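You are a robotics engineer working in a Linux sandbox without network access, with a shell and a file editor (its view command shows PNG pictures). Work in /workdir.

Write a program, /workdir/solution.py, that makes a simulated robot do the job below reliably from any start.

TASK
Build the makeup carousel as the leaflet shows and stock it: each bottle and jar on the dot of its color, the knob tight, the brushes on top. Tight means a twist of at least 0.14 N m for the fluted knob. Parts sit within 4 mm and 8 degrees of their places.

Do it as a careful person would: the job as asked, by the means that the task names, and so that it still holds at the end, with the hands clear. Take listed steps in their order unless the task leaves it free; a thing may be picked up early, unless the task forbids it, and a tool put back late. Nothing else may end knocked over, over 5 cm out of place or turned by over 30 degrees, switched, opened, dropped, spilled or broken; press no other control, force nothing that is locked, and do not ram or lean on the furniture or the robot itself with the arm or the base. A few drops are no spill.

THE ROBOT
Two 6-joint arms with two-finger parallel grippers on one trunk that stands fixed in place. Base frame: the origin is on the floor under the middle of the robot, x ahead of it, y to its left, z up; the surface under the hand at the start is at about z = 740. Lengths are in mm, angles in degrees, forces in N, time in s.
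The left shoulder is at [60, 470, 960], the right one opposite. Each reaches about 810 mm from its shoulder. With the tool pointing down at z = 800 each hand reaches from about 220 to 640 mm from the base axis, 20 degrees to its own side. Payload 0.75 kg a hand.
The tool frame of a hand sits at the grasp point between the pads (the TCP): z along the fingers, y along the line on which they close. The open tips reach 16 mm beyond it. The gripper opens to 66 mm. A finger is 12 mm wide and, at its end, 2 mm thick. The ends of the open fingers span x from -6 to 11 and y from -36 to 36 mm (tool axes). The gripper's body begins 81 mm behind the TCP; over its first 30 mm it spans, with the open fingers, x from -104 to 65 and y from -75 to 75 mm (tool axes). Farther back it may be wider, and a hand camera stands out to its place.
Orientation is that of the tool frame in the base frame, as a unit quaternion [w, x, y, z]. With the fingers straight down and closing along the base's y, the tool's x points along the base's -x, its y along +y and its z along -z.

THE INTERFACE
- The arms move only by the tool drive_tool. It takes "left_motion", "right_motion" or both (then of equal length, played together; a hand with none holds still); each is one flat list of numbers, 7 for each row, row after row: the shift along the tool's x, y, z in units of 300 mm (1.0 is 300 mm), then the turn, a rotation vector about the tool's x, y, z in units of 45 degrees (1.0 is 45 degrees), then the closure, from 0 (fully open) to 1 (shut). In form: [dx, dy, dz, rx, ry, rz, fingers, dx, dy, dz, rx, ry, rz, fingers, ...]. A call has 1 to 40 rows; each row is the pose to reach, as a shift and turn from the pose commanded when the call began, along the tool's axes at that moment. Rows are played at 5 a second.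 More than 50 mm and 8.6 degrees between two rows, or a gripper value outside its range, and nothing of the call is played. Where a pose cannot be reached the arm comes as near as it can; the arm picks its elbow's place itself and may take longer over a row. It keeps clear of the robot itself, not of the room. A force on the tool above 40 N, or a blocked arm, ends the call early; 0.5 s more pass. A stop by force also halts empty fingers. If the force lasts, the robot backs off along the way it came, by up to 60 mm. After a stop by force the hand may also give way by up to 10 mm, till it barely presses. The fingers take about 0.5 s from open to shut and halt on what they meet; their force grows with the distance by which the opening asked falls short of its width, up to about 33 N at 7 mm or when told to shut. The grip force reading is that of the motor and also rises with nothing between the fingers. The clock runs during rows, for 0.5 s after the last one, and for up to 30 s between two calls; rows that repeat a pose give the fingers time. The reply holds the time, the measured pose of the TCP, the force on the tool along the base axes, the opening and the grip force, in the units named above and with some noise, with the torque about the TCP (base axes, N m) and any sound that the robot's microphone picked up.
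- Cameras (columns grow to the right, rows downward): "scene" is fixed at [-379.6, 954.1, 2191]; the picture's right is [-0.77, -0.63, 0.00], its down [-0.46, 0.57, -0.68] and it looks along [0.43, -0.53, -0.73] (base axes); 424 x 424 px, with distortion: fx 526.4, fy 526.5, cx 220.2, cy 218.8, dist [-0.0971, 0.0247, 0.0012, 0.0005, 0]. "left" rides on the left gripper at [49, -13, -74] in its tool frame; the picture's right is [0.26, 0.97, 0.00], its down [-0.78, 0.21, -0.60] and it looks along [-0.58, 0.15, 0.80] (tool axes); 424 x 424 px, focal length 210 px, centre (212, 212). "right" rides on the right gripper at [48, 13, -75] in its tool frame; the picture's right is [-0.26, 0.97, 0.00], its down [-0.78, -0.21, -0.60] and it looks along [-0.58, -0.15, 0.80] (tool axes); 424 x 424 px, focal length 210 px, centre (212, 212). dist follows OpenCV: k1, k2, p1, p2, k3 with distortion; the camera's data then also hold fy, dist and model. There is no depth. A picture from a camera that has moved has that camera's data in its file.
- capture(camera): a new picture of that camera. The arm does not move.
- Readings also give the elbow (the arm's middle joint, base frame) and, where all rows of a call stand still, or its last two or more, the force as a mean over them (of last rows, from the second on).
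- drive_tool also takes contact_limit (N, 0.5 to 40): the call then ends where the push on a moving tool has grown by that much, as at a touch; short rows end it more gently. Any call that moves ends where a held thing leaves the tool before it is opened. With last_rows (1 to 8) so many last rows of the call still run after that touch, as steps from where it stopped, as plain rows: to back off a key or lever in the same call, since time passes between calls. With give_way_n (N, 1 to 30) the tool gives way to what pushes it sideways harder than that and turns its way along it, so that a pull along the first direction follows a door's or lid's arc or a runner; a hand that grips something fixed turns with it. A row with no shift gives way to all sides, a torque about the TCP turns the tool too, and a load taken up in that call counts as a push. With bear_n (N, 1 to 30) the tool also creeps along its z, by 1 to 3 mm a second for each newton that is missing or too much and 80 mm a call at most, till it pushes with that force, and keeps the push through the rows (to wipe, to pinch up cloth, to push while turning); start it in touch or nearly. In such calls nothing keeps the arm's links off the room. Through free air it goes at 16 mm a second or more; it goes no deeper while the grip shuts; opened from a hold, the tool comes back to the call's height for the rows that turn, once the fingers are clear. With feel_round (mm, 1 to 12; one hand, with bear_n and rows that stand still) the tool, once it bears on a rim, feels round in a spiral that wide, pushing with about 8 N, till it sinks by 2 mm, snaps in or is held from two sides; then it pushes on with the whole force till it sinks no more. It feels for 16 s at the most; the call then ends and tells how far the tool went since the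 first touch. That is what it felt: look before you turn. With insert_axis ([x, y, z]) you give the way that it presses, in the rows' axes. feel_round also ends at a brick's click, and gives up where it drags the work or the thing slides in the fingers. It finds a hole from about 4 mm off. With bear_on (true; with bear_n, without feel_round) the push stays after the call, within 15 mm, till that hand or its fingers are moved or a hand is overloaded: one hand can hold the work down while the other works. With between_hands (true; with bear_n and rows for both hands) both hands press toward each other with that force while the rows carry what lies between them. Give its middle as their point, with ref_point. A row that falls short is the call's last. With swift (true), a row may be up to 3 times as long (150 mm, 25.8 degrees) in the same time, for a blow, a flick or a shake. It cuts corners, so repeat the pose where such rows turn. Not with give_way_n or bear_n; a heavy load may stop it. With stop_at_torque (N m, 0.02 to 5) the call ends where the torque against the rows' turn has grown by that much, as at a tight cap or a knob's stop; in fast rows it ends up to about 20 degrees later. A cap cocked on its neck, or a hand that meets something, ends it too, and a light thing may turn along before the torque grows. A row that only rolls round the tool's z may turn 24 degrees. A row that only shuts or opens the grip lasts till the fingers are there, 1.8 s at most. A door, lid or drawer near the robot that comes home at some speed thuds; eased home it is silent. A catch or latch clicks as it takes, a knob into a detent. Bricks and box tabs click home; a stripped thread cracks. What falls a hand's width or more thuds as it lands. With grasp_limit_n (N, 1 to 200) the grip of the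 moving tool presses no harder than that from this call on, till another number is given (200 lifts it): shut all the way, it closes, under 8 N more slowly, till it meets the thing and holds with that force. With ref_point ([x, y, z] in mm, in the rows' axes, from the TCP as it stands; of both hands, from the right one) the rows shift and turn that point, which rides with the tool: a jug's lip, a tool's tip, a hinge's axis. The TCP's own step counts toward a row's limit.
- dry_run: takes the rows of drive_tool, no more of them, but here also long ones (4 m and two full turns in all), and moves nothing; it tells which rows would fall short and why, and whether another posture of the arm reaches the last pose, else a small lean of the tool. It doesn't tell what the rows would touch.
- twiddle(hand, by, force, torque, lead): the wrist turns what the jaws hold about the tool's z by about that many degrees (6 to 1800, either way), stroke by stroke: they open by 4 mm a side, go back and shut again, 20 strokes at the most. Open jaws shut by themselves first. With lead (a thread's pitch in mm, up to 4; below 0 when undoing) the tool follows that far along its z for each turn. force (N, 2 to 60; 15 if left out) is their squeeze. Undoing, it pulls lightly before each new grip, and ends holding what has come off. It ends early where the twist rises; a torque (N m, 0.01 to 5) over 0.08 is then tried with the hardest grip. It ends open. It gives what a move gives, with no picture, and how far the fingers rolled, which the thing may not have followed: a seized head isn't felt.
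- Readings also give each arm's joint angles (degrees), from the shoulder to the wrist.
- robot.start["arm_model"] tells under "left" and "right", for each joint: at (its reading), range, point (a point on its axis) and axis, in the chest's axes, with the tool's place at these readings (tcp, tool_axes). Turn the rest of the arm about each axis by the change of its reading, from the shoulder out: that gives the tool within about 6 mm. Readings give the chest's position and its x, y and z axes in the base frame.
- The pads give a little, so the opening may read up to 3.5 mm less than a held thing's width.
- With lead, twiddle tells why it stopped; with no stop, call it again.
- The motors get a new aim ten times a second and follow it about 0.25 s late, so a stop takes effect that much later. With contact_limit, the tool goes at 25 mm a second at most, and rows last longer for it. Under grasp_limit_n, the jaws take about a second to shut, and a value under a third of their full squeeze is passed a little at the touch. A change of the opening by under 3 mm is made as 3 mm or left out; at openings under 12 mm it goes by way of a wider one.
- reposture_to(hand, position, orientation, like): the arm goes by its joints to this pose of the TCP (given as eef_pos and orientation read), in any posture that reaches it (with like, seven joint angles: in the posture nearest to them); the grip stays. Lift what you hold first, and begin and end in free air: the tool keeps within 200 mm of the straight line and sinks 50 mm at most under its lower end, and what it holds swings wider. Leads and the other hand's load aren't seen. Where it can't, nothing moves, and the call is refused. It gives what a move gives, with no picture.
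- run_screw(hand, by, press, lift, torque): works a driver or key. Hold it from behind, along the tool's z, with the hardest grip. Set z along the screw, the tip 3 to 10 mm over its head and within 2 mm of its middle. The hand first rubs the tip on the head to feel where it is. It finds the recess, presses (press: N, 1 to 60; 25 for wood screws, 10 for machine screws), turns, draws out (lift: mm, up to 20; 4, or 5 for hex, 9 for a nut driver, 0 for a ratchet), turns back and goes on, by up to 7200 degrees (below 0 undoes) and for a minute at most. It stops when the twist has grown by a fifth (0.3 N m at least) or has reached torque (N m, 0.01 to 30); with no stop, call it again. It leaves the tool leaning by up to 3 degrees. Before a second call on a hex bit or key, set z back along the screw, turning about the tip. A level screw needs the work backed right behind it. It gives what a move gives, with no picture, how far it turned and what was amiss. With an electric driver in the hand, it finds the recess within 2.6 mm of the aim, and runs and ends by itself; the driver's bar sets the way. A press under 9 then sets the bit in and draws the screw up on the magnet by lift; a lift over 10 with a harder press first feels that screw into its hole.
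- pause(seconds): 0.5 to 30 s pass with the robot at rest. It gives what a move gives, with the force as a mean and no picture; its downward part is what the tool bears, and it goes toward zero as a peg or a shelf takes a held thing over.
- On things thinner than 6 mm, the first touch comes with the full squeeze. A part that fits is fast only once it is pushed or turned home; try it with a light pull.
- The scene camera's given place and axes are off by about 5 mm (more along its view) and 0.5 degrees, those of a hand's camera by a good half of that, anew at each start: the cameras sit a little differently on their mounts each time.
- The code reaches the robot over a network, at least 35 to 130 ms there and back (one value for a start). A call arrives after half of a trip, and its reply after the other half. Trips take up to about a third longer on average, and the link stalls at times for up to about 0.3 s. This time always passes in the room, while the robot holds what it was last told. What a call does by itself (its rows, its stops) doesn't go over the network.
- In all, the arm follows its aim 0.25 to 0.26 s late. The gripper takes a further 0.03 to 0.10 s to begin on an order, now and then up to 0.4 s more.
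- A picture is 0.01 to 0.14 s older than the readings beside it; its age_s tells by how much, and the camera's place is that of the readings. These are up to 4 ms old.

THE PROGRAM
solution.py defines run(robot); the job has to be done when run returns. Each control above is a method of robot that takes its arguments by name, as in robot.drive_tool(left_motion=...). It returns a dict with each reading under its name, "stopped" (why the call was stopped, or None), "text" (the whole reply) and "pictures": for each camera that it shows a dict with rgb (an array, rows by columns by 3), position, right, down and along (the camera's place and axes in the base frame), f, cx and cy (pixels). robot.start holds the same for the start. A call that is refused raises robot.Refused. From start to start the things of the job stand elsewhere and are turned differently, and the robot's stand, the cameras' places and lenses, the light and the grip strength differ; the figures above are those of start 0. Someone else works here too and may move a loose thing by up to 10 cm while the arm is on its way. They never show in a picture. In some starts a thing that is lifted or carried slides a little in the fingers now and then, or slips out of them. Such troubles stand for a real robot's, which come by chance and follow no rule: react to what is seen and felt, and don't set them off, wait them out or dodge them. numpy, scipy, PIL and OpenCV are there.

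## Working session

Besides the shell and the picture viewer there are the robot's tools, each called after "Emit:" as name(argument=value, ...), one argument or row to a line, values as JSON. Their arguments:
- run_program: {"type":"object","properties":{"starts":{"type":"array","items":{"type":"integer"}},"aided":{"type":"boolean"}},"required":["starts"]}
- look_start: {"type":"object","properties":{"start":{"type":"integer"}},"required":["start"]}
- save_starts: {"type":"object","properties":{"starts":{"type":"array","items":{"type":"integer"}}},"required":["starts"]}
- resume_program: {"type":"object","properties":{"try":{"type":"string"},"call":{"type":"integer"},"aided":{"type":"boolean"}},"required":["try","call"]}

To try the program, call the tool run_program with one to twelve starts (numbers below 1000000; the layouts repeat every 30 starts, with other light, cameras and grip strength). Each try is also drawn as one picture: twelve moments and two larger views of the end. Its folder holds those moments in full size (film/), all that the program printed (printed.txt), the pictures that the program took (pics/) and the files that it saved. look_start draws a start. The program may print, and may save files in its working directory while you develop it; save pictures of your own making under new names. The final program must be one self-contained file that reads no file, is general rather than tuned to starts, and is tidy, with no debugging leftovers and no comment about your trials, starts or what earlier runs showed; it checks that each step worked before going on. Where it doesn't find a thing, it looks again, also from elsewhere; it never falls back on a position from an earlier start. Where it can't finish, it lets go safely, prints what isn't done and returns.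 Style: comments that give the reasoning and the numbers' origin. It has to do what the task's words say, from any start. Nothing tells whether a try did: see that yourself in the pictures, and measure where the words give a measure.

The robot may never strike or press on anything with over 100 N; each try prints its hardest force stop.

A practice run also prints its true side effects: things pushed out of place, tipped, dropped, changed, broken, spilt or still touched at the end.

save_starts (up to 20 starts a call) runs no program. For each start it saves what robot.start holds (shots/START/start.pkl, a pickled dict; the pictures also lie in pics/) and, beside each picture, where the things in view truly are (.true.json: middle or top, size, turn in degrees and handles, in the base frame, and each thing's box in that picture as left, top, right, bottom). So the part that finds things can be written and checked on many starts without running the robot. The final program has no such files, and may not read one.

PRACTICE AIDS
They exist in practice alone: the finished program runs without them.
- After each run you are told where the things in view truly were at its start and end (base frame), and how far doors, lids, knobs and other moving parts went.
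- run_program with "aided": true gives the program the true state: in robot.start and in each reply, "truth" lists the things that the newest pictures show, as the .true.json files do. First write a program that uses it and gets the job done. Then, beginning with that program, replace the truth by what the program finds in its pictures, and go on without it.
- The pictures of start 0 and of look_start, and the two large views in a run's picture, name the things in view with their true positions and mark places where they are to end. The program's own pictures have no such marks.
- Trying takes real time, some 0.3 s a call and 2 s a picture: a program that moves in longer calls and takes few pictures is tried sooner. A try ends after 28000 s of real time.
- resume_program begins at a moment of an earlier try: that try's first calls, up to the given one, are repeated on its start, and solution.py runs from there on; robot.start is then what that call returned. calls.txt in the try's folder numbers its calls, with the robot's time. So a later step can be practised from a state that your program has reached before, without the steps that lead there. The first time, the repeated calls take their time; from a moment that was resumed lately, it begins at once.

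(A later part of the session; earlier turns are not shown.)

```bash
cd /workdir; cat src/k_hands.py
```

```text
# ------------------------------------------------------------------------------- looking

def rest_pose(side):
    return leaning((300, -470 * MIRROR[side], 1080), 0, 0)


# The right hand's views for the survey (x, y, z, yaw, tilt), mirrored for the left one. They
# cover the table between them, and differ in every joint, which the calibration needs.
VIEWS = ((260, -440, 1030, 15, -10), (420, -480, 1090, 105, -20), (480, -500, 1090, 90, -10),
         (400, -500, 1040, -30, 0), (360, -380, 1060, 15, -20), (340, -260, 1030, 15, -20),
         (460, -180, 1060, -60, -10), (360, -60, 1000, 60, -10), (260, -100, 1030, 30, -10))
RESTING = (6, 6, 0.15, 0.1, 0.1, 4)   # spreads of a thing that can only have slid and turned
# Of an outline in its right place, 0.65 and more lies on edges; in a wrong place, under 0.5.
SEEN = 0.56
GLIMPSE = 0.08   # a smaller share of an outline tells nothing


class Eyes:
    """Moves the hand cameras about, and keeps the world model true to their pictures."""

    def __init__(self, robot):
        self.world = World()
        self.arms = left, right = Arm(robot, "left"), Arm(robot, "right")
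        left.mate, right.mate = right, left
        self.planner = Planner(self.world, self.arms)

    def tour(self, arm, aside=0):
        """Pictures of an arm's half of the table, taken from high above anything on it."""
        s, pictures = MIRROR[arm.side], []
        for x, y, z, yaw, tilt in VIEWS:
            T = leaning((x - abs(aside) / 2, y * s, z), (yaw + aside) * s, tilt)
            arm.track(swing(arm.q, arm.reading_for(T)))
            pictures.append(arm.look())
        arm.track(swing(arm.q, arm.reading_for(rest_pose(arm.side))))
        return pictures

    def survey(self, aside):
        """Calibrates both arms and finds the kit, with the views turned aside by some degrees."""
        for arm in self.arms:
            arm.calibration = Calibration(arm.side)
            arm.track(swing(arm.q, arm.reading_for(rest_pose(arm.side))))
        tours = [self.tour(arm, aside) for arm in self.arms]
        own_fingers = [finger_sighting(tour, OPEN) for tour in tours]
        adjust(own_fingers, {})
        pictures = tours[0] + tours[1]
        for p in pictures:
            p.cover_fingers(OPEN)
        sightings, places = colour_sightings(pictures)
        adjust(own_fingers + sightings, places)
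        # The landmarks' edges sharpen the calibration enough to tell the smaller things apart.
        for kinds in (LANDMARKS, KIT):
            missing = self.world.search(kinds, pictures)
            self.world.refine(pictures, own_fingers)
        if missing:
            raise Trouble("not found: " + ", ".join(kind.name for kind in missing))
        self.world.tell_twins_apart(pictures)
        self.world.table = Table(pictures, self.world.things)
        self.world.unpack_rack()

    def park(self, arm):
        if norm(arm.T[:2, 3] - rest_pose(arm.side)[:2, 3]) > 40 or arm.T[2, 3] < 1040:
            arm.track(self.planner.route(arm, rest_pose(arm.side)))

    def travel(self, arm, T):
        if arm.mate.closure < 1:
            self.park(arm.mate)
        arm.track(self.planner.route(arm, T))

    def view(self, arm, point, distance, turned=0):
        """A picture of a point from above."""
        self.travel(arm, self.planner.viewpoint(arm, point, distance, turned))
        arm.open_to(OPEN)
        return arm.look()

    def spot(self, thing, picture, span=3, enough=SEEN):
        """Corrects the place of a thing at rest. Returns whether it is there, or None if it is hidden."""
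        fit = self.world.sight(thing, picture, span, RESTING)
        if fit.visible > GLIMPSE and fit.match < 0.7 and thing.kind in (TURNTABLE, DECK):
            # These turn at a touch, with all that is on them.
            before = thing.local
            self.world.find_turn(thing, [picture], np.arange(-44, 45, 2), 5)
            fit = max(fit, self.world.sight(thing, picture, 5, RESTING), key=evidence)
            thing.local = before
        self.log("spot", thing.name, offset(thing.T, picture.camera @ fit.T)[[0, 1, 2, 5]], round(fit.match, 2), round(fit.visible, 2))
        if fit.visible < GLIMPSE:
            return None
        if fit.match > enough:
            thing.slide(picture.camera @ fit.T)
        return fit.match > enough

    def find_near(self, thing, least):
        """Looks for a thing round its last place, standing or toppled. Returns whether it was found."""
        arm, pictures, found = self.planner.nearer_arm(thing.spot), [], False
        for turned in (0, 70, -70):
            # The last look is a close one, and after a failed try the views are not the same again.
            turned += wrap(137.5 * len(thing.tried)) / 5
            pictures.append(self.view(arm, np.array([*thing.disc[0], TABLE_Z]), 240 if found else 330, turned))
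            # By its outline alone, a squat thing on its head would pass for one that stands.
            if not thing.lies and thing.kind not in SQUAT and self.spot(thing, pictures[-1], 6, 0.7):
                return True
            if len(pictures) > 1:
                found = self.world.locate(thing, pictures, least, lost=True) or found
        return found and any(self.spot(thing, p, 6) for p in self.world.best_views(thing, pictures)[:2])

    def find_again(self, thing):
        """Like find_near, and then all over the table, which leaves fewer things to take it for."""
        if self.find_near(thing, 0.3):
            return True
        for arm in self.arms:
            self.park(arm)
        pictures = self.tour(self.arms[0]) + self.tour(self.arms[1])
        return self.world.locate(thing, pictures, 0.15, lost=True) and self.find_near(thing, 0.2)

    def find_in_rack(self, divider):
        """Looks how a divider stands that may have fallen back. Returns whether it is to be seen."""
        rack = divider.parent
        arm = self.planner.nearer_arm(rack.spot)
        pictures = [self.view(arm, rack.T[:3, 3], 300, turned) for turned in (0, 70)]
        self.spot(rack, pictures[0], 6, 0.45)   # dividers that stand amiss lower its match
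        found = self.world.find_rest(divider, pictures, IN_SLOT + BESIDE_SLOT)
        for other in self.world.riders(rack):   # it may have pushed its neighbours over
            if other is not divider:
                self.world.find_rest(other, pictures, IN_SLOT)
        self.log("lean", found, [offset(t.home.T, t.T @ t.lean).round() for t in self.world.riders(rack)])
        return found if any(self.spot(rack, p, 6) for p in pictures) else self.find_again(rack)

    def gauge(self, arm, thing):
        """Takes out what height error the survey has left, by how big a wide part looks from close
        by. Returns the pictures."""
        pictures = [self.view(arm, thing.T[:3, 3], 220, turned) for turned in (50, -50)]
        fits = [(p, self.world.sight(thing, p, 6, (5, 5, 5, 1, 1, 4))) for p in pictures]
        poses = [p.camera @ fit.T for p, fit in fits if fit.match > SEEN]
        self.log("gauge", arm.side, [(round((p.camera @ f.T)[2, 3] - thing.T[2, 3], 1), round(f.match, 2)) for p, f in fits])
        if poses:
            arm.calibration.sag += np.clip(np.mean([T[2, 3] for T in poses]) - thing.T[2, 3], -4, 4)
        self.spot(thing, pictures[-1], 6)
        return pictures

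    def post(self, arm, seat):
        """A hand sees its own divider edge on. This posts the other hand where it sees its face."""
        helper, guide = arm.mate, seat.guide
        T = self.planner.lookout(helper, arm, seat)
        if T is None:
            return
        self.travel(helper, T)
        helper.open_to(OPEN)
        across, along = helper.look(), arm.look()
        for picture in (across, along):
            self.spot(guide, picture, 4)
        # The arms' calibrations differ by a millimetre or two. What both see takes that out.
        fit, top = self.world.sight(guide, across, 4, (3, 3, 1.5, 0.2, 0.2, 0.5)), UP * seat.entry
        helper.skew = across.skew = (carry(guide.T, top) - carry(across.camera @ fit.T, top)) * (fit.match > SEEN)
        self.log("post", helper.skew, round(fit.match, 2), round(fit.visible, 2))
        if self.see_held(arm, across) is not None:
            self.see_held(arm, along)

    def fit_held(self, arm, picture, spreads, may_slide=True):
        """Corrects how the load lies in the fingers, within spreads in the tool's axes. Returns by
        how much (mm) its foot was off, or None if it is not to be made out."""
        thing, about = arm.held, inverse(arm.held.local) @ pose(PAD)
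        expected, others = inverse(picture.camera) @ thing.T, self.world.in_the_way(thing, picture.camera)
        fit = picture.fit(thing.kind.shape, expected, firmness(spreads, about), others, (6, 4, 3, 2, 1.5, 1.5))
        self.log("held", picture.calibration.side, offset(expected @ about, fit.T @ about), round(fit.match, 2), round(fit.visible, 2))
        if fit.visible < GLIMPSE:
            return 0.0
        # Between flat pads it can slide two ways and swing about the line on which they close.
        for far, good in ((9, 0.72), (21, 0.6)):
            if may_slide and fit.match < good:
                slides = itertools.product(range(-far, far + 1, 3), range(-6, 22, 3), range(-15 - far, 16 + far, 4))
                poses = [thing.T @ about @ nudge((x, 0, z, 0, swung, 0)) @ inverse(about) for x, z, swung in slides]
                if not thing.kind.grip.period:   # held by a round cap, it can also twist
                    poses += [thing.T @ upright(0, 0, 0, by) for by in range(-42, 45, 6)]
                loose = firmness(np.maximum(spreads, (4, 0, 4, 0, 5, 0)), about)
                best = self.world.sight_among(thing, picture, poses, 3, loose)
                self.log("slid?", offset(expected @ about, best.T @ about), round(best.match, 2), round(best.visible, 2))
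                fit = best if best.match > 0.65 and evidence(best) > 1.2 * evidence(fit) else fit
        if fit.match < 0.45:
            return None
        thing.put(picture.camera @ fit.T, arm)
        return norm(offset(expected, fit.T)[:3])

    def see_held(self, arm, picture):
        """Like fit_held, with each camera trusted for what it can tell."""
        if arm.held.kind is not DIVIDER:
            return self.fit_held(arm, picture, (0.7, 0.4, 0.3, 0.5, 1.5, 1.5))
        if picture.calibration is not arm.calibration:
            return self.fit_held(arm, picture, (2, 0.02, 2, 0.02, 3, 0.02))
        return self.fit_held(arm, picture, (0.02, 0.4, 0.02, 0.5, 0.02, 1.5), may_slide=False) or 0.0

    def see_pressing(self, arm, seat):
        """Looks how the load lies while it may press on its seat. Returns the nudge of its lead from
        where that belongs, and by how many degrees the push rocks the carousel."""
        picture, guide, lead = arm.watcher.look(), seat.guide, pose(arm.held.kind.lead)
        self.see_held(arm, picture)
        T = guide.T
        if guide.kind in (TURNTABLE, DECK):
            # It rocks about the edge of the glide ring, by up to 5 degrees.
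            ring = self.world.one(RING)
            pivot = upright(*ring.spot, ring.T[2, 3] + RING.height, heading((seat.T @ lead)[:2, 3] - ring.spot))
            pivot = pivot @ pose((RING.radius, 0, 0))
            poses = [pivot @ nudge((0, 0, 0, 0, rock, 0)) @ inverse(pivot) @ spun(T, yaw)
                     for rock in (0, 2.5, 5) for yaw in (-3, 0, 3)]
            fit = self.world.sight_among(guide, picture, poses, 2, firmness((2, 2, 0.3, 1, 2, 4), inverse(T) @ pivot))
            self.log("rocked", offset(T, picture.camera @ fit.T), round(fit.match, 2), round(fit.visible, 2))
            if fit.visible > GLIMPSE:
                T = picture.camera @ fit.T if fit.match > SEEN else T
        lie = offset(T @ inverse(guide.T) @ seat.T @ lead, arm.held.T @ lead)
        self.log("lie", lie, round(lean_of(T), 1), arm.reply[arm.side + "_force"])
        return lie, lean_of(T)

    def see_seated(self, thing, picture):
        """Whether a picture shows a thing in its seat (True), amiss near it (its pose) or not at all (None)."""
        seat, radius = thing.seat, thing.ball[1]
        if thing.kind is DIVIDER and abs(unit(picture.camera[:3, 3] - thing.ball[0]) @ thing.T[:3, 1]) < 0.25:
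            return None   # edge on
        self.spot(seat.guide, picture)
        fit = self.world.sight(thing, picture, 2, (0.7, 0.7, 4, 0.7, 0.7, 2))
        if fit.match < 0.68 and fit.visible > GLIMPSE:
            leans = np.arange(-3, 4) * min(8, 200 / radius)
            poses = [raised(thing.T, height) @ nudge((0, 0, 0, a, b, c)) for height, a, b, c in itertools.product(
                np.linspace(0, min(seat.entry + 2, 24), 3), leans, leans, leans[::3] if thing.kind.period else [0])]
            amiss = self.world.sight_among(thing, picture, poses, 6, firmness((3, 3, 4, 4, 4, 6)))
            fit = amiss if evidence(amiss) > 1.2 * evidence(fit) else fit
        T = picture.camera @ fit.T
        d = offset(thing.T, T)
        self.log("after", d, round(fit.match, 2), round(fit.visible, 2))
        if fit.match < 0.6 or fit.visible < GLIMPSE:
            return None
        # The turntable is judged by its height alone: it hides the foot, which may have been pushed.
        aside = norm(d[:2]) * (thing.kind is not TURNTABLE)
        return True if aside < 4.5 and d[2] < min(6, seat.entry / 2) and lean_of(T) < 6 else T


# ------------------------------------------------------------------------------ handling

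class Hands(Eyes):
    """Picks things up and sets them down."""

    def confirm(self, thing, picture, span):
        # Seen edge on, a divider hardly shows its place. What it stands in does, if less sharply.
        shown, enough = (thing.parent, 0.45) if thing.kind is DIVIDER else (thing, SEEN)
        # Some views show only faint edges. What was found there time and again needs less proof.
        if not self.spot(shown, picture, span, max(enough - 0.06 * (len(thing.tried) - 1), 0.35)):
            raise Trouble("the %s is not where it was" % thing.name)

    def pick(self, thing, plan):
        arm, width = plan.arm, plan.width
        T = thing.T @ plan.grasp
        thing.tried.append(T)
        depth = thing.depth(T)
        behind = T @ pose((0, 0, max(depth + 50, TRAVEL_Z - T[2, 3] + 17) / T[2, 2]))
        q = arm.calibration.reading_for(behind)
        direct = lean_of(T) > 135 and strain(q) < np.inf and self.planner.clearance(arm, q, OPEN, self.arms) > 8
        if direct:
            self.travel(arm, behind)
            arm.open_to(OPEN)
        self.confirm(thing, arm.look() if direct else self.view(arm, thing.T[:3, 3], 260), 8)
        over = raised(thing.T @ plan.grasp, depth + 12)
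        if direct:
            arm.line(over, 15)
        else:
            self.travel(arm, over)
        self.confirm(thing, arm.look(), 5)
        arm.open_to(plan.opening)
        T = thing.T @ plan.grasp
        over = raised(T, depth + 3)
        if thing.kind is DIVIDER:   # however it leans, the fingers have to straddle its top
            over = over @ pose(carry(inverse(over) @ thing.T @ thing.lean, UP * DIVIDER.height) * (0, 1, 0))
        arm.line(over, 15)
        arm.line(T, 8)
        arm.settle(T, PAD, (1.2, 1.2, 1.3, 2, 2, 2), 4)
        arm.shut()
        self.log("grip", arm.gap, offset(T, arm.T))
        if not max(width - 4, 1.2) < arm.gap < width + 2:
            arm.open_to(plan.opening)
            raise Trouble("the fingers missed the " + thing.name)
        # The fingers have centred it between them, and squared it up if it has flat sides.
        miss = carry(inverse(arm.T) @ T, PAD) - PAD
        thing.origin = None if thing.parent else Seat(None, thing.T, 360)
        thing.parent, thing.local = arm, pose(miss * (1, 0, 1)) @ inverse(plan.grasp)
        arm.held, arm.width, thing.tried, thing.lean = thing, width, [], np.eye(4)

    def at(self, arm, seat, height):
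        """The tool's pose that holds its load so far above a seat."""
        return raised(seat.T @ inverse(arm.held.local), height)

    def height(self, arm, seat):
        return arm.held.T[2, 3] - seat.T[2, 3]

    def aim(self, arm, seat):
        """Looks at the load and at its seat. Returns by how much the load had slid, or None."""
        picture = arm.watcher.look()
        slid = self.see_held(arm, picture)
        if seat.guide and self.spot(seat.guide, picture, 4) is False and seat.guide.parent is None:
            raise Trouble("the %s is not where it was" % seat.guide.name)
        return slid

    def bring(self, arm, seat):
        """Brings the load over a seat and looks at both. Returns the seat, turned to suit the arm."""
        for _ in range(3):
            turned = self.planner.best_turn(arm, seat)
            if turned is None:
                raise Trouble("the %s cannot be set down the way it lies in the fingers" % arm.held.name)
            self.travel(arm, self.at(arm, turned, seat.entry + 25))
            if grooved(arm.held, seat):
                self.post(arm, turned)
            slid = self.aim(arm, seat)
            if slid is None and seat.host:
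                raise Trouble("the %s does not lie in the fingers as it should" % arm.held.name)
            if slid is None or slid < 6:
                break
        return turned

    def enter(self, arm, seat):
        """Gets the load started in its seat. The joints scatter by about as much as the seats
        forgive, so it may land on the rim: then it is lifted and tried again, a little aside."""
        thing, hover = arm.held, seat.entry + 3
        for attempt in range(14):
            # The golden angle spreads the later tries evenly round the aim.
            aside = turn(2, 137.5 * attempt)[:, 0] * seat.play / 2 * np.sqrt(max(attempt - 2, 0))
            if grooved(thing, seat):   # the groove is 7 mm deep, and the column's top is in the way behind it
                aside += min(1.5 + 0.5 * attempt, 3) * seat.T[:3, 0]
            arm.line(shifted(self.at(arm, seat, hover), aside), 8)
            if attempt:
                self.aim(arm, seat)
            over = shifted(self.at(arm, seat, hover), aside)
            arm.settle(over, carry(thing.local, thing.kind.lead), (0.8, 0.8, 2, 1.5, 1.5, 2), 3)
            for push in (0, 4):
                goal = max(seat.entry - seat.chamfer - 2.5, -1.5) - push
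                arm.line(raised(over, goal - hover), 4, free=False)
                lie, rock = self.see_pressing(arm, seat)
                if askew(lie, seat):
                    break
                if lie[2] < seat.inside:
                    return
                if lie[2] > seat.entry - 2 or rock > 2.5:
                    break
            hover = np.clip(lie[2] + 3, hover, seat.entry + 10)   # clear of what it has met
        raise Trouble("the %s does not go into its place" % thing.name)

    def lower(self, arm, seat):
        """Lowers the load until the seat bears it. Where it sticks, it is eased, and turned a little."""
        for stalls, wiggle in enumerate((0, 0, 1.2, -1.2, 2.4, -2.4, 0)):
            if stalls:
                stuck = self.height(arm, seat)
                arm.line(self.at(arm, seat, np.clip(seat.inside - 2, stuck + 3, stuck + 10)), 6, free=False)
                self.realign(arm, seat)
            height, before = self.height(arm, seat), np.inf
            while 1.5 < height < before - 4:
                before, goal = height, max(height - 10, -2.1)
                T = spun(self.at(arm, seat, goal), wiggle, carry(seat.T, arm.held.kind.lead))
                arm.line(T, 5, free=False)
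                height = self.height(arm, seat)
                self.log("lowered", round(goal), offset(seat.T, arm.held.T), arm.reply[arm.side + "_force"])
            if height < 3.5 or (seat.host is None and stalls):
                break
        arm.relax()

    def realign(self, arm, seat):
        """Looks again, part way down, and lines a divider up with its grooves."""
        self.aim(arm, seat)
        if grooved(arm.held, seat):
            T = self.at(arm, seat, self.height(arm, seat))
            arm.settle(T, carry(arm.held.local, DIVIDER.lead), (1.5, 1.5, 4, 2, 2, 0.8), 2)

    def release(self, arm, T, parent=None):
        """Lets go of the load, which is then at T, and rises clear of it."""
        thing, arm.held = arm.held, None
        thing.put(T, parent)
        arm.open_to(max(arm.width, thing.kind.grip.width) + 9)   # a brush's head is wider than its handle
        arm.line(raised(arm.T, max(thing.depth(arm.T), 0) + 21), 12)

    def set_down(self, arm, seat):
        """Sets the load on the table."""
        seat = self.bring(arm, seat)
        arm.line(self.at(arm, seat, 6), 10)
        self.lower(arm, seat)
        self.release(arm, pose((*arm.held.spot, seat.T[2, 3]), seat.T[:3, :3]))

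    def insert(self, arm, seat):
        """Puts the load into a seat. Returns the seat, as it was turned."""
        seat = self.bring(arm, seat)
        try:
            self.enter(arm, seat)
            if grooved(arm.held, seat):
                # Sliding down the column, it can turn the carousel, and would then miss its second
                # groove, which is 15 mm high.
                self.lower(arm, seat._replace(local=raised(seat.local, 23)))
                self.realign(arm, seat)
            self.lower(arm, seat)
            lie, _ = self.see_pressing(arm, seat)
            # What sticks in the last part of the way drops home as the fingers open.
            if lie[2] > min(seat.inside, 10) or (lie[2] > 3.5 and askew(lie, seat)):
                raise Trouble("the %s sticks" % arm.held.name)
        except Trouble:
            if arm.grips:
                raise
            # It has left the fingers right over its seat. The check will show where it went.
        self.release(arm, seat.T, seat.host)
        return seat


def grooved(thing, seat):
    """Whether a thing is a divider on its way into the carousel."""
    return thing.kind is DIVIDER and seat.host is not None and seat.host.kind is TURNTABLE


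def askew(lie, seat):
    """Whether a part lies too far aside or leans too much to be in its seat. The taller that is, the
    more an error of a degree or two in the carousel's lean adds to the measure."""
    return norm(lie[:2]) > 4 + seat.entry / 35 or norm(lie[3:5]) > 7
```

```bash
cd /workdir; cat src/l_job.py
```

```text
# -------------------------------------------------------------------------------- the job

COMFORT = 4.0   # plans that cost more are at the edge of the reach: the thing is moved nearer first
THREAD = 6.9    # how far above the deck the knob rests on the stud before it is turned
STROKE = 150    # how far the wrist rolls each way to turn the knob
TIGHT = 0.2     # N m: the 0.14 that is asked for, and twice the error of the wrist's measure


class Job(Hands):
    """The steps of the leaflet."""

    def __init__(self, robot):
        super().__init__(robot)
        self.tight = False
        self.patience = 40   # troubles in all; steps lie within steps, and their tries would multiply

    def persist(self, step, thing, *details):
        """Does a step; after a trouble, puts things in order, looks again and tries anew."""
        for attempt in range(7):
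            try:
                if attempt:
                    self.recover(thing)
                return step(thing, *details)
            except Trouble as trouble:
                print("Try %d with the %s: %s." % (attempt + 1, thing.name, trouble))
                self.seen()
            self.patience -= 1
            if self.patience <= 0:
                break
        raise Trouble("the %s would not go into its place" % thing.name)

    def recover(self, thing):
        for arm in self.arms:
            if not (arm.grips and arm.held is thing and thing.home):   # a divider is hard to put back
                self.empty(arm)
        if thing.home and thing.parent is thing.home.host:
            found = self.find_in_rack(thing)
        else:
            found = thing.parent is not None or self.find_again(thing)
        if not found:
            raise Trouble("the %s is not to be found" % thing.name)

    def empty(self, arm):
        """Frees a hand, whether it still has its load or has lost it."""
        thing = arm.held
        if thing and not arm.grips and thing.home:   # anywhere else, a divider is too flat to be taken
            self.release(arm, thing.home.T, thing.home.host)
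        elif thing and not arm.grips:
            self.release(arm, upright(*thing.spot, TABLE_Z, yaw_of(thing.T)))
        elif thing and thing.home:
            self.insert(arm, thing.home)
        elif thing:
            seats = self.planner.parking(thing, arm, arm)
            seat = next((seat for seat in seats if self.planner.best_turn(arm, seat)), thing.origin)
            if seat is None:
                raise Trouble("there is no place to put the " + thing.name)
            self.set_down(arm, seat)

    def stow(self, thing, seat=None, avoid=()):
        """Puts a thing elsewhere on the table; with a seat, where an arm can take it on to that."""
        way = self.planner.stowage(thing, seat, avoid) or (thing.lies and self.planner.relaying(thing))
        if not way:
            self.make_room(thing)
            raise Trouble("there was no way to move the " + thing.name)
        plan, parking = way
        self.log("stow", thing.name, plan.arm.side, round(plan.cost, 1), parking.T[:2, 3], round(180 - lean_of(plan.grasp)))
        self.pick(thing, plan)
        self.set_down(plan.arm, parking)

    def make_room(self, thing):
        """Takes away the neighbour that hems a thing in the most: the nearer and taller, the more."""
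        middle, avoid = thing.disc[0], [(thing.disc[0], 85)]   # the hand is 160 mm wide
        others = [t for t in self.world.loose() if t is not thing and t.kind not in (FOOT, EMPTY_RACK)]
        for other in sorted(others, key=lambda t: norm(t.spot - middle) - t.kind.radius - t.kind.height / 2)[:3]:
            if self.planner.stowage(other, None, avoid):
                return self.persist(self.stow, other, None, avoid)

    def put_back(self, divider):
        """Stands a divider upright in its slot. For that, it may be held by the corner that is to meet the column."""
        plan = self.planner.plan(divider, divider.home)
        if plan:
            self.pick(divider, plan)
            self.insert(plan.arm, divider.home)
            self.recover(divider)

    def prepare(self, thing, seat):
        """A plan that takes a thing to a seat, after standing it up or moving it nearer if need be."""
        for _ in range(3):
            if thing.lies:
                self.stow(thing, seat)
        plan = None if thing.lies else self.planner.plan(thing, seat)
        if thing.parent is None and (plan is None or plan.cost > COMFORT):
            self.stow(thing, seat)
            plan = self.planner.plan(thing, seat)
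        elif thing.home and plan is None and norm(offset(thing.home.T, thing.T)) > 2:
            self.put_back(thing)
            plan = self.planner.plan(thing, seat)
        if plan is None:
            raise Trouble("neither arm can bring the %s to its place" % thing.name)
        self.log("plan", thing.name, plan.arm.side, round(plan.cost, 1), round(180 - lean_of(plan.grasp)))
        return plan

    def place_foot(self, foot):
        """Clears a site that both arms reach well, and slides the foot there."""
        spot, blockers = self.planner.site()
        for thing in blockers:
            self.persist(self.stow, thing)
        if norm(spot - foot.spot) > 1:
            seat = Seat(None, upright(*spot, TABLE_Z))
            plan = self.planner.plan(foot, seat, lift=30)
            if plan is None:
                raise Trouble("neither arm can move the foot")
            arm = plan.arm
            self.pick(foot, plan)
            try:
                # An outstretched arm cannot lift it, but takes off some of its weight.
                seat = self.planner.best_turn(arm, seat, lift=30) or seat
                arm.line(raised(arm.T, 4), 4, free=False)
                arm.line(self.at(arm, seat, 4), 7, free=False)
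                arm.line(self.at(arm, seat, 0), 4, free=False)
                self.log("slid", offset(seat.T, foot.T), arm.reply[arm.side + "_force"])
            finally:
                self.release(arm, upright(*foot.spot, TABLE_Z, yaw_of(foot.T)))
            if not self.spot(foot, arm.look(), 8) or norm(spot - foot.spot) > 15:
                raise Trouble("the foot has not come along")
        self.planner.keep_clear = [(foot.spot, TURNTABLE.radius + 25)]

    def check_foot(self, arm, foot):
        """Looks at the foot with the arm whose load is going to hide it."""
        if not self.spot(foot, self.view(arm, foot.T[:3, 3], 260), 8):
            if not self.find_again(foot):
                raise Trouble("the foot is not to be found")
            self.persist(self.place_foot, foot)
            raise Trouble("the foot had been moved")

    def fit(self, thing, seat):
        """Takes a thing, from wherever it is, into its seat, and checks that it is there."""
        arm = thing.parent if thing.parent in self.arms else self.planner.nearer_arm(thing.spot)
        if thing.seat is None:
            if arm.held and not self.planner.best_turn(arm, seat):
                self.empty(arm)
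            if arm.held is None:
                plan = self.prepare(thing, seat)
                arm = plan.arm
                if seat.guide.kind is FOOT and thing.parent is None:
                    self.check_foot(arm, seat.guide)
                self.pick(thing, plan)
            thing.seat = self.insert(arm, seat)
        self.check_seated(arm, thing)

    def check_seated(self, arm, thing):
        seat, amiss = thing.seat, []
        for turned in (None, 60, -60, 0):
            picture = arm.watcher.look() if turned is None else self.view(arm, thing.ball[0], 210, turned)
            verdict = self.see_seated(thing, picture)
            if verdict is True:
                return
            amiss += [] if verdict is None else [verdict]
        thing.seat = None
        if len(amiss) > 1:
            thing.put(amiss[-1], seat.host)
            raise Trouble("the %s does not sit right" % thing.name)
        thing.put(upright(*thing.spot, TABLE_Z))
        if not thing.home and self.find_again(thing):
            raise Trouble("the %s has fallen onto the table" % thing.name)
        thing.seat = seat
        thing.put(seat.T, seat.host)
        print("The %s was put in its place, but cannot be made out there." % thing.name)

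    def fit_all(self, things, seats):
        """Fills seats with things that are all alike."""
        things, seats = list(things), list(seats)
        while things:
            plans = [[self.planner.plan(thing, seat) for seat in seats] for thing in things]
            costs = np.array([[plan.cost if plan else 100 for plan in row] for row in plans])
            # Of the best pairing, the hardest pair that has a plan goes first, while there is room.
            i, j = max(zip(*linear_sum_assignment(costs)), key=lambda pair: costs[pair] % 100)
            thing = things.pop(i)
            self.persist(self.fit, thing, seats.pop(j))
            self.mark(thing.name)

    def pockets(self, turntable):
        """The pocket for each kind of bottle and jar, by the colour of its dot."""
        pictures, seats = [p for arm in self.arms for p in self.gauge(arm, turntable)], {}
        for kinds in (JARS, LACQUERS, [PERFUME], FOUNDATIONS):
            dots = [at for at, name in POCKETS if kinds[0].name.endswith(name)]
            if kinds in TWINS:
                dots = by_paint(kinds, dots, [self.world.dot_colour(at, pictures) for at in dots])
            for kind, at in zip(kinds, dots):
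                seats[kind] = Seat(turntable, upright(*at, FLOOR), kind.period, POCKET_TOP - FLOOR, turntable)
        return seats

    @contextlib.contextmanager
    def braced(self, arm):
        """An arm pinches a divider meanwhile, so that the carousel cannot turn."""
        divider, grasp = self.planner.brace(arm)
        self.travel(arm, divider.T @ grasp @ pose((0, 0, -70)))
        arm.open_to(OPEN)
        self.spot(self.world.one(TURNTABLE), arm.look())
        arm.open_to(BRACE_GAP)
        try:
            arm.line(divider.T @ grasp @ pose((0, 0, -25)), 10)
            arm.line(divider.T @ grasp, 6)
            arm.settle(divider.T @ grasp, PAD, (2, 2, 3, 3, 3, 3), 2)
            arm.shut()
            self.log("brace", arm.gap, 180 - lean_of(grasp))
            if not 1.2 < arm.gap < 6:
                raise Trouble("the fingers missed the divider")
            yield
        finally:
            arm.open_to(BRACE_GAP)
            arm.line(divider.T @ grasp @ pose((0, 0, -70)), 10)

    def see_deck(self, deck, picture):
        """The deck's pose. Until the knob is down, it can jump off its boss, which is 4 mm high."""
        poses = [spun(deck.T, by) for by in (-4, 0, 4)]   # the brace turns the carousel a little
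        fit = self.world.sight_among(deck, picture, poses, 4, firmness((5, 5, 3, 0.5, 0.5, 4)))
        if fit.match < 0.7:
            leans = itertools.product((-5, 0, 5), (-5, 0, 5), range(-44, 45, 4))
            poses = [raised(deck.T, 4) @ nudge((0, 0, 0, *lean)) for lean in leans]
            amiss = self.world.sight_among(deck, picture, poses, 8, firmness((3, 3, 3, 3, 3, 4)))
            self.log("deck?", round(fit.match, 2), round(amiss.match, 2), offset(deck.T, picture.camera @ amiss.T))
            if amiss.match > SEEN and evidence(amiss) > 1.6 * evidence(fit):
                deck.seat = None
                deck.put(picture.camera @ amiss.T, deck.parent)
                raise Trouble("the deck has come off its boss")
        deck.slide(picture.camera @ fit.T)
        return picture.camera @ fit.T

    def reseat(self, deck, seat):
        """Turns the deck back onto its boss, under the knob, which may have caught its thread."""
        plan = self.prepare(deck, seat._replace(period=360))
        self.pick(deck, plan)
        try:
            self.enter(plan.arm, seat)
            self.lower(plan.arm, seat)
        finally:
            self.release(plan.arm, seat.T, seat.host)
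        deck.seat = seat
        self.check_seated(plan.arm, deck)

    def knob_height(self, knob, picture):
        """Sees how far above the deck the knob is on its stud."""
        deck, fits = knob.parent, []
        # Screwing down in a hand that stays put, the knob may draw the column and the deck up.
        seen = self.see_deck(deck, picture)
        for height in (-1, 3, THREAD):
            knob.local = upright(0, 0, DECK_FLOOR + height)
            fits.append(self.world.sight(knob, picture, 1, (0.5, 0.5, 2, 0.5, 0.5, 5)))
        fit = max(fits, key=evidence)
        z = (picture.camera @ fit.T)[2, 3]
        knob.local = upright(0, 0, z - deck.T[2, 3])
        self.log("knob", round(z - seen[2, 3] - DECK_FLOOR, 1), round(fit.match, 2), round(seen[2, 3] - deck.T[2, 3], 1))
        if fit.match < 0.5:
            raise Trouble("the knob is not on its stud")
        return z - seen[2, 3] - DECK_FLOOR

    def stroke(self, arm, friction, step):
        """Turns the knob as far as the wrist goes. Returns whether it has become tight."""
        twists = [0]
        while arm.aim[5] < STROKE:
            # Once it bears on the deck, the twist grows by up to 0.025 N m a degree.
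            angle = min(arm.aim[5] + (4 if twists[-1] > 0.07 else step), STROKE + 8)
            twists.append(arm.roll(angle) - friction)
            self.log("twist", round(arm.aim[5]), round(twists[-1], 2))
            # A weak grip may slip before it gets to TIGHT, and then keeps its twist a long way.
            if min(twists[-2:]) > TIGHT or min(twists[-6:]) > TIGHT - 0.035:
                return True
        return False

    def tighten(self, knob, deck_seat):
        (helper, arm), deck = self.arms, knob.parent

        def on_knob(above):
            q = arm.reading_for(leaning(carry(knob.T, UP * (KNOB.grip.points[0][2] + PAD[2] + above)), 0, 0))
            return arm.calibration.tool(np.r_[q[:5], -STROKE])

        if deck.seat is None:
            self.reseat(deck, deck_seat)
        self.park(arm)
        with self.braced(helper):
            deck.put(deck_seat.T, deck.parent)   # it has to be square with the turntable, however it was last seen
            self.travel(arm, on_knob(45))
            arm.open_to(KNOB.grip.width + 18)
            try:
                friction = np.median([arm.roll(angle - STROKE) for angle in range(10, 80, 10)])
                self.log("friction", round(friction, 3))
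                arm.roll(-STROKE)
                height = self.knob_height(knob, arm.look())
                arm.line(on_knob(0), 8)
                for _ in range(16):   # twice as many strokes as the thread is long
                    arm.settle(on_knob(0), PAD * (0, 0, 1), (1.7, 1.7, 3, 1.5, 1.5, 10), 3)
                    arm.shut()
                    tight = self.stroke(arm, friction, 43 if height > 2.5 else 12)
                    arm.roll(arm.q[5])
                    if tight:   # this seats the column, in case it was drawn up
                        arm.line(raised(arm.T, -4), 4, free=False)
                        arm.relax()
                    arm.open_to(KNOB.grip.width + 14)
                    arm.roll(-STROKE)
                    height = self.knob_height(knob, arm.look())
                    if tight and height < 1.5:
                        knob.seat, self.tight = knob.seat._replace(local=knob.local), True
                        return
                raise Trouble("the knob does not get tight")
            finally:
                arm.open_to(KNOB.grip.width + 14)
                arm.line(raised(arm.T, 45), 12)
                self.park(arm)

    def find_kit(self):
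        for aside in (0, 20, -20):
            try:
                return self.survey(aside)
            except Trouble as trouble:
                print("Looking over the table: %s." % trouble)
        raise Trouble("the kit is not all to be found")

    def build(self):
        self.find_kit()
        self.mark("survey")
        one, every = self.world.one, self.world.all
        foot, turntable, column, deck = one(FOOT), one(TURNTABLE), one(COLUMN), one(DECK)
        self.persist(self.place_foot, foot)
        self.mark("foot")
        self.fit_all(every(RING), [Seat(foot, upright(0, 0, 14), 0, 37, foot, 2.6)])
        # Turned so that the left hand can later hold a divider with an easy wrist.
        yaw = heading(SHOULDER["left"][:2] - foot.spot) - 52 - yaw_of(foot.T)
        self.fit_all([turntable], [Seat(foot, upright(0, 0, 26, yaw), 90, 25, foot, 2.6)])
        for kind, seat in self.persist(self.pockets, turntable).items():
            self.fit_all(every(kind), [seat])
        self.fit_all([column], [Seat(turntable, upright(0, 0, FLOOR), 90, 32, turntable)])
        grooves = [upright(0, 0, 0, yaw) @ upright(60.5, 0, FLOOR) for yaw in range(0, 360, 90)]
        self.fit_all(every(DIVIDER), [Seat(turntable, T, 360, 100, turntable, chamfer=3.5) for T in grooves])
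        self.fit_all([deck], [Seat(column, upright(0, 0, 102), 90, 5, turntable)])
        self.fit_all(every(KNOB), [Seat(deck, upright(0, 0, DECK_FLOOR + THREAD), 0, 7.2, deck)])
        self.persist(self.tighten, one(KNOB), deck.seat)
        self.mark("tight")
        self.fit_all(every(BRUSH), [Seat(deck, upright(*at, DECK_FLOOR), 0, 13, deck, chamfer=4.5) for at in CUPS])
        for brush in every(BRUSH):   # a hand may have brushed against one of the earlier ones
            self.persist(self.fit, brush, brush.seat)

    def leave(self):
        """Empties both hands and takes them clear."""
        for arm in self.arms:
            try:
                self.empty(arm)
            except Trouble:
                if arm.held:   # straight down, onto whatever is there
                    with contextlib.suppress(Trouble):
                        self.lower(arm, Seat(None, pose((*arm.held.spot, TABLE_Z), arm.held.T[:3, :3])))
                    self.release(arm, arm.held.T)
        for arm in self.arms:
            if self.world.table:
                self.park(arm)

    def undone(self):
        """What is not done yet."""
        if self.world.table is None:
            return ["nothing is built"]
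        parts = [t.name for t in self.world.things if t.seat is None and t.kind not in (FOOT, EMPTY_RACK)]
        return ["the %s is not in its place" % name for name in parts] + ["the knob is not tight"] * (not self.tight)


def run(robot):
    job = Job(robot)
    for phase in (job.build, job.leave):
        try:
            phase()
        except Exception as trouble:   # whatever it is, the hands still have to let go
            print("Giving up: %s." % trouble)
    print("Not done: " + "; ".join(job.undone()) + "." if job.undone() else "The carousel is built and stocked.")
```

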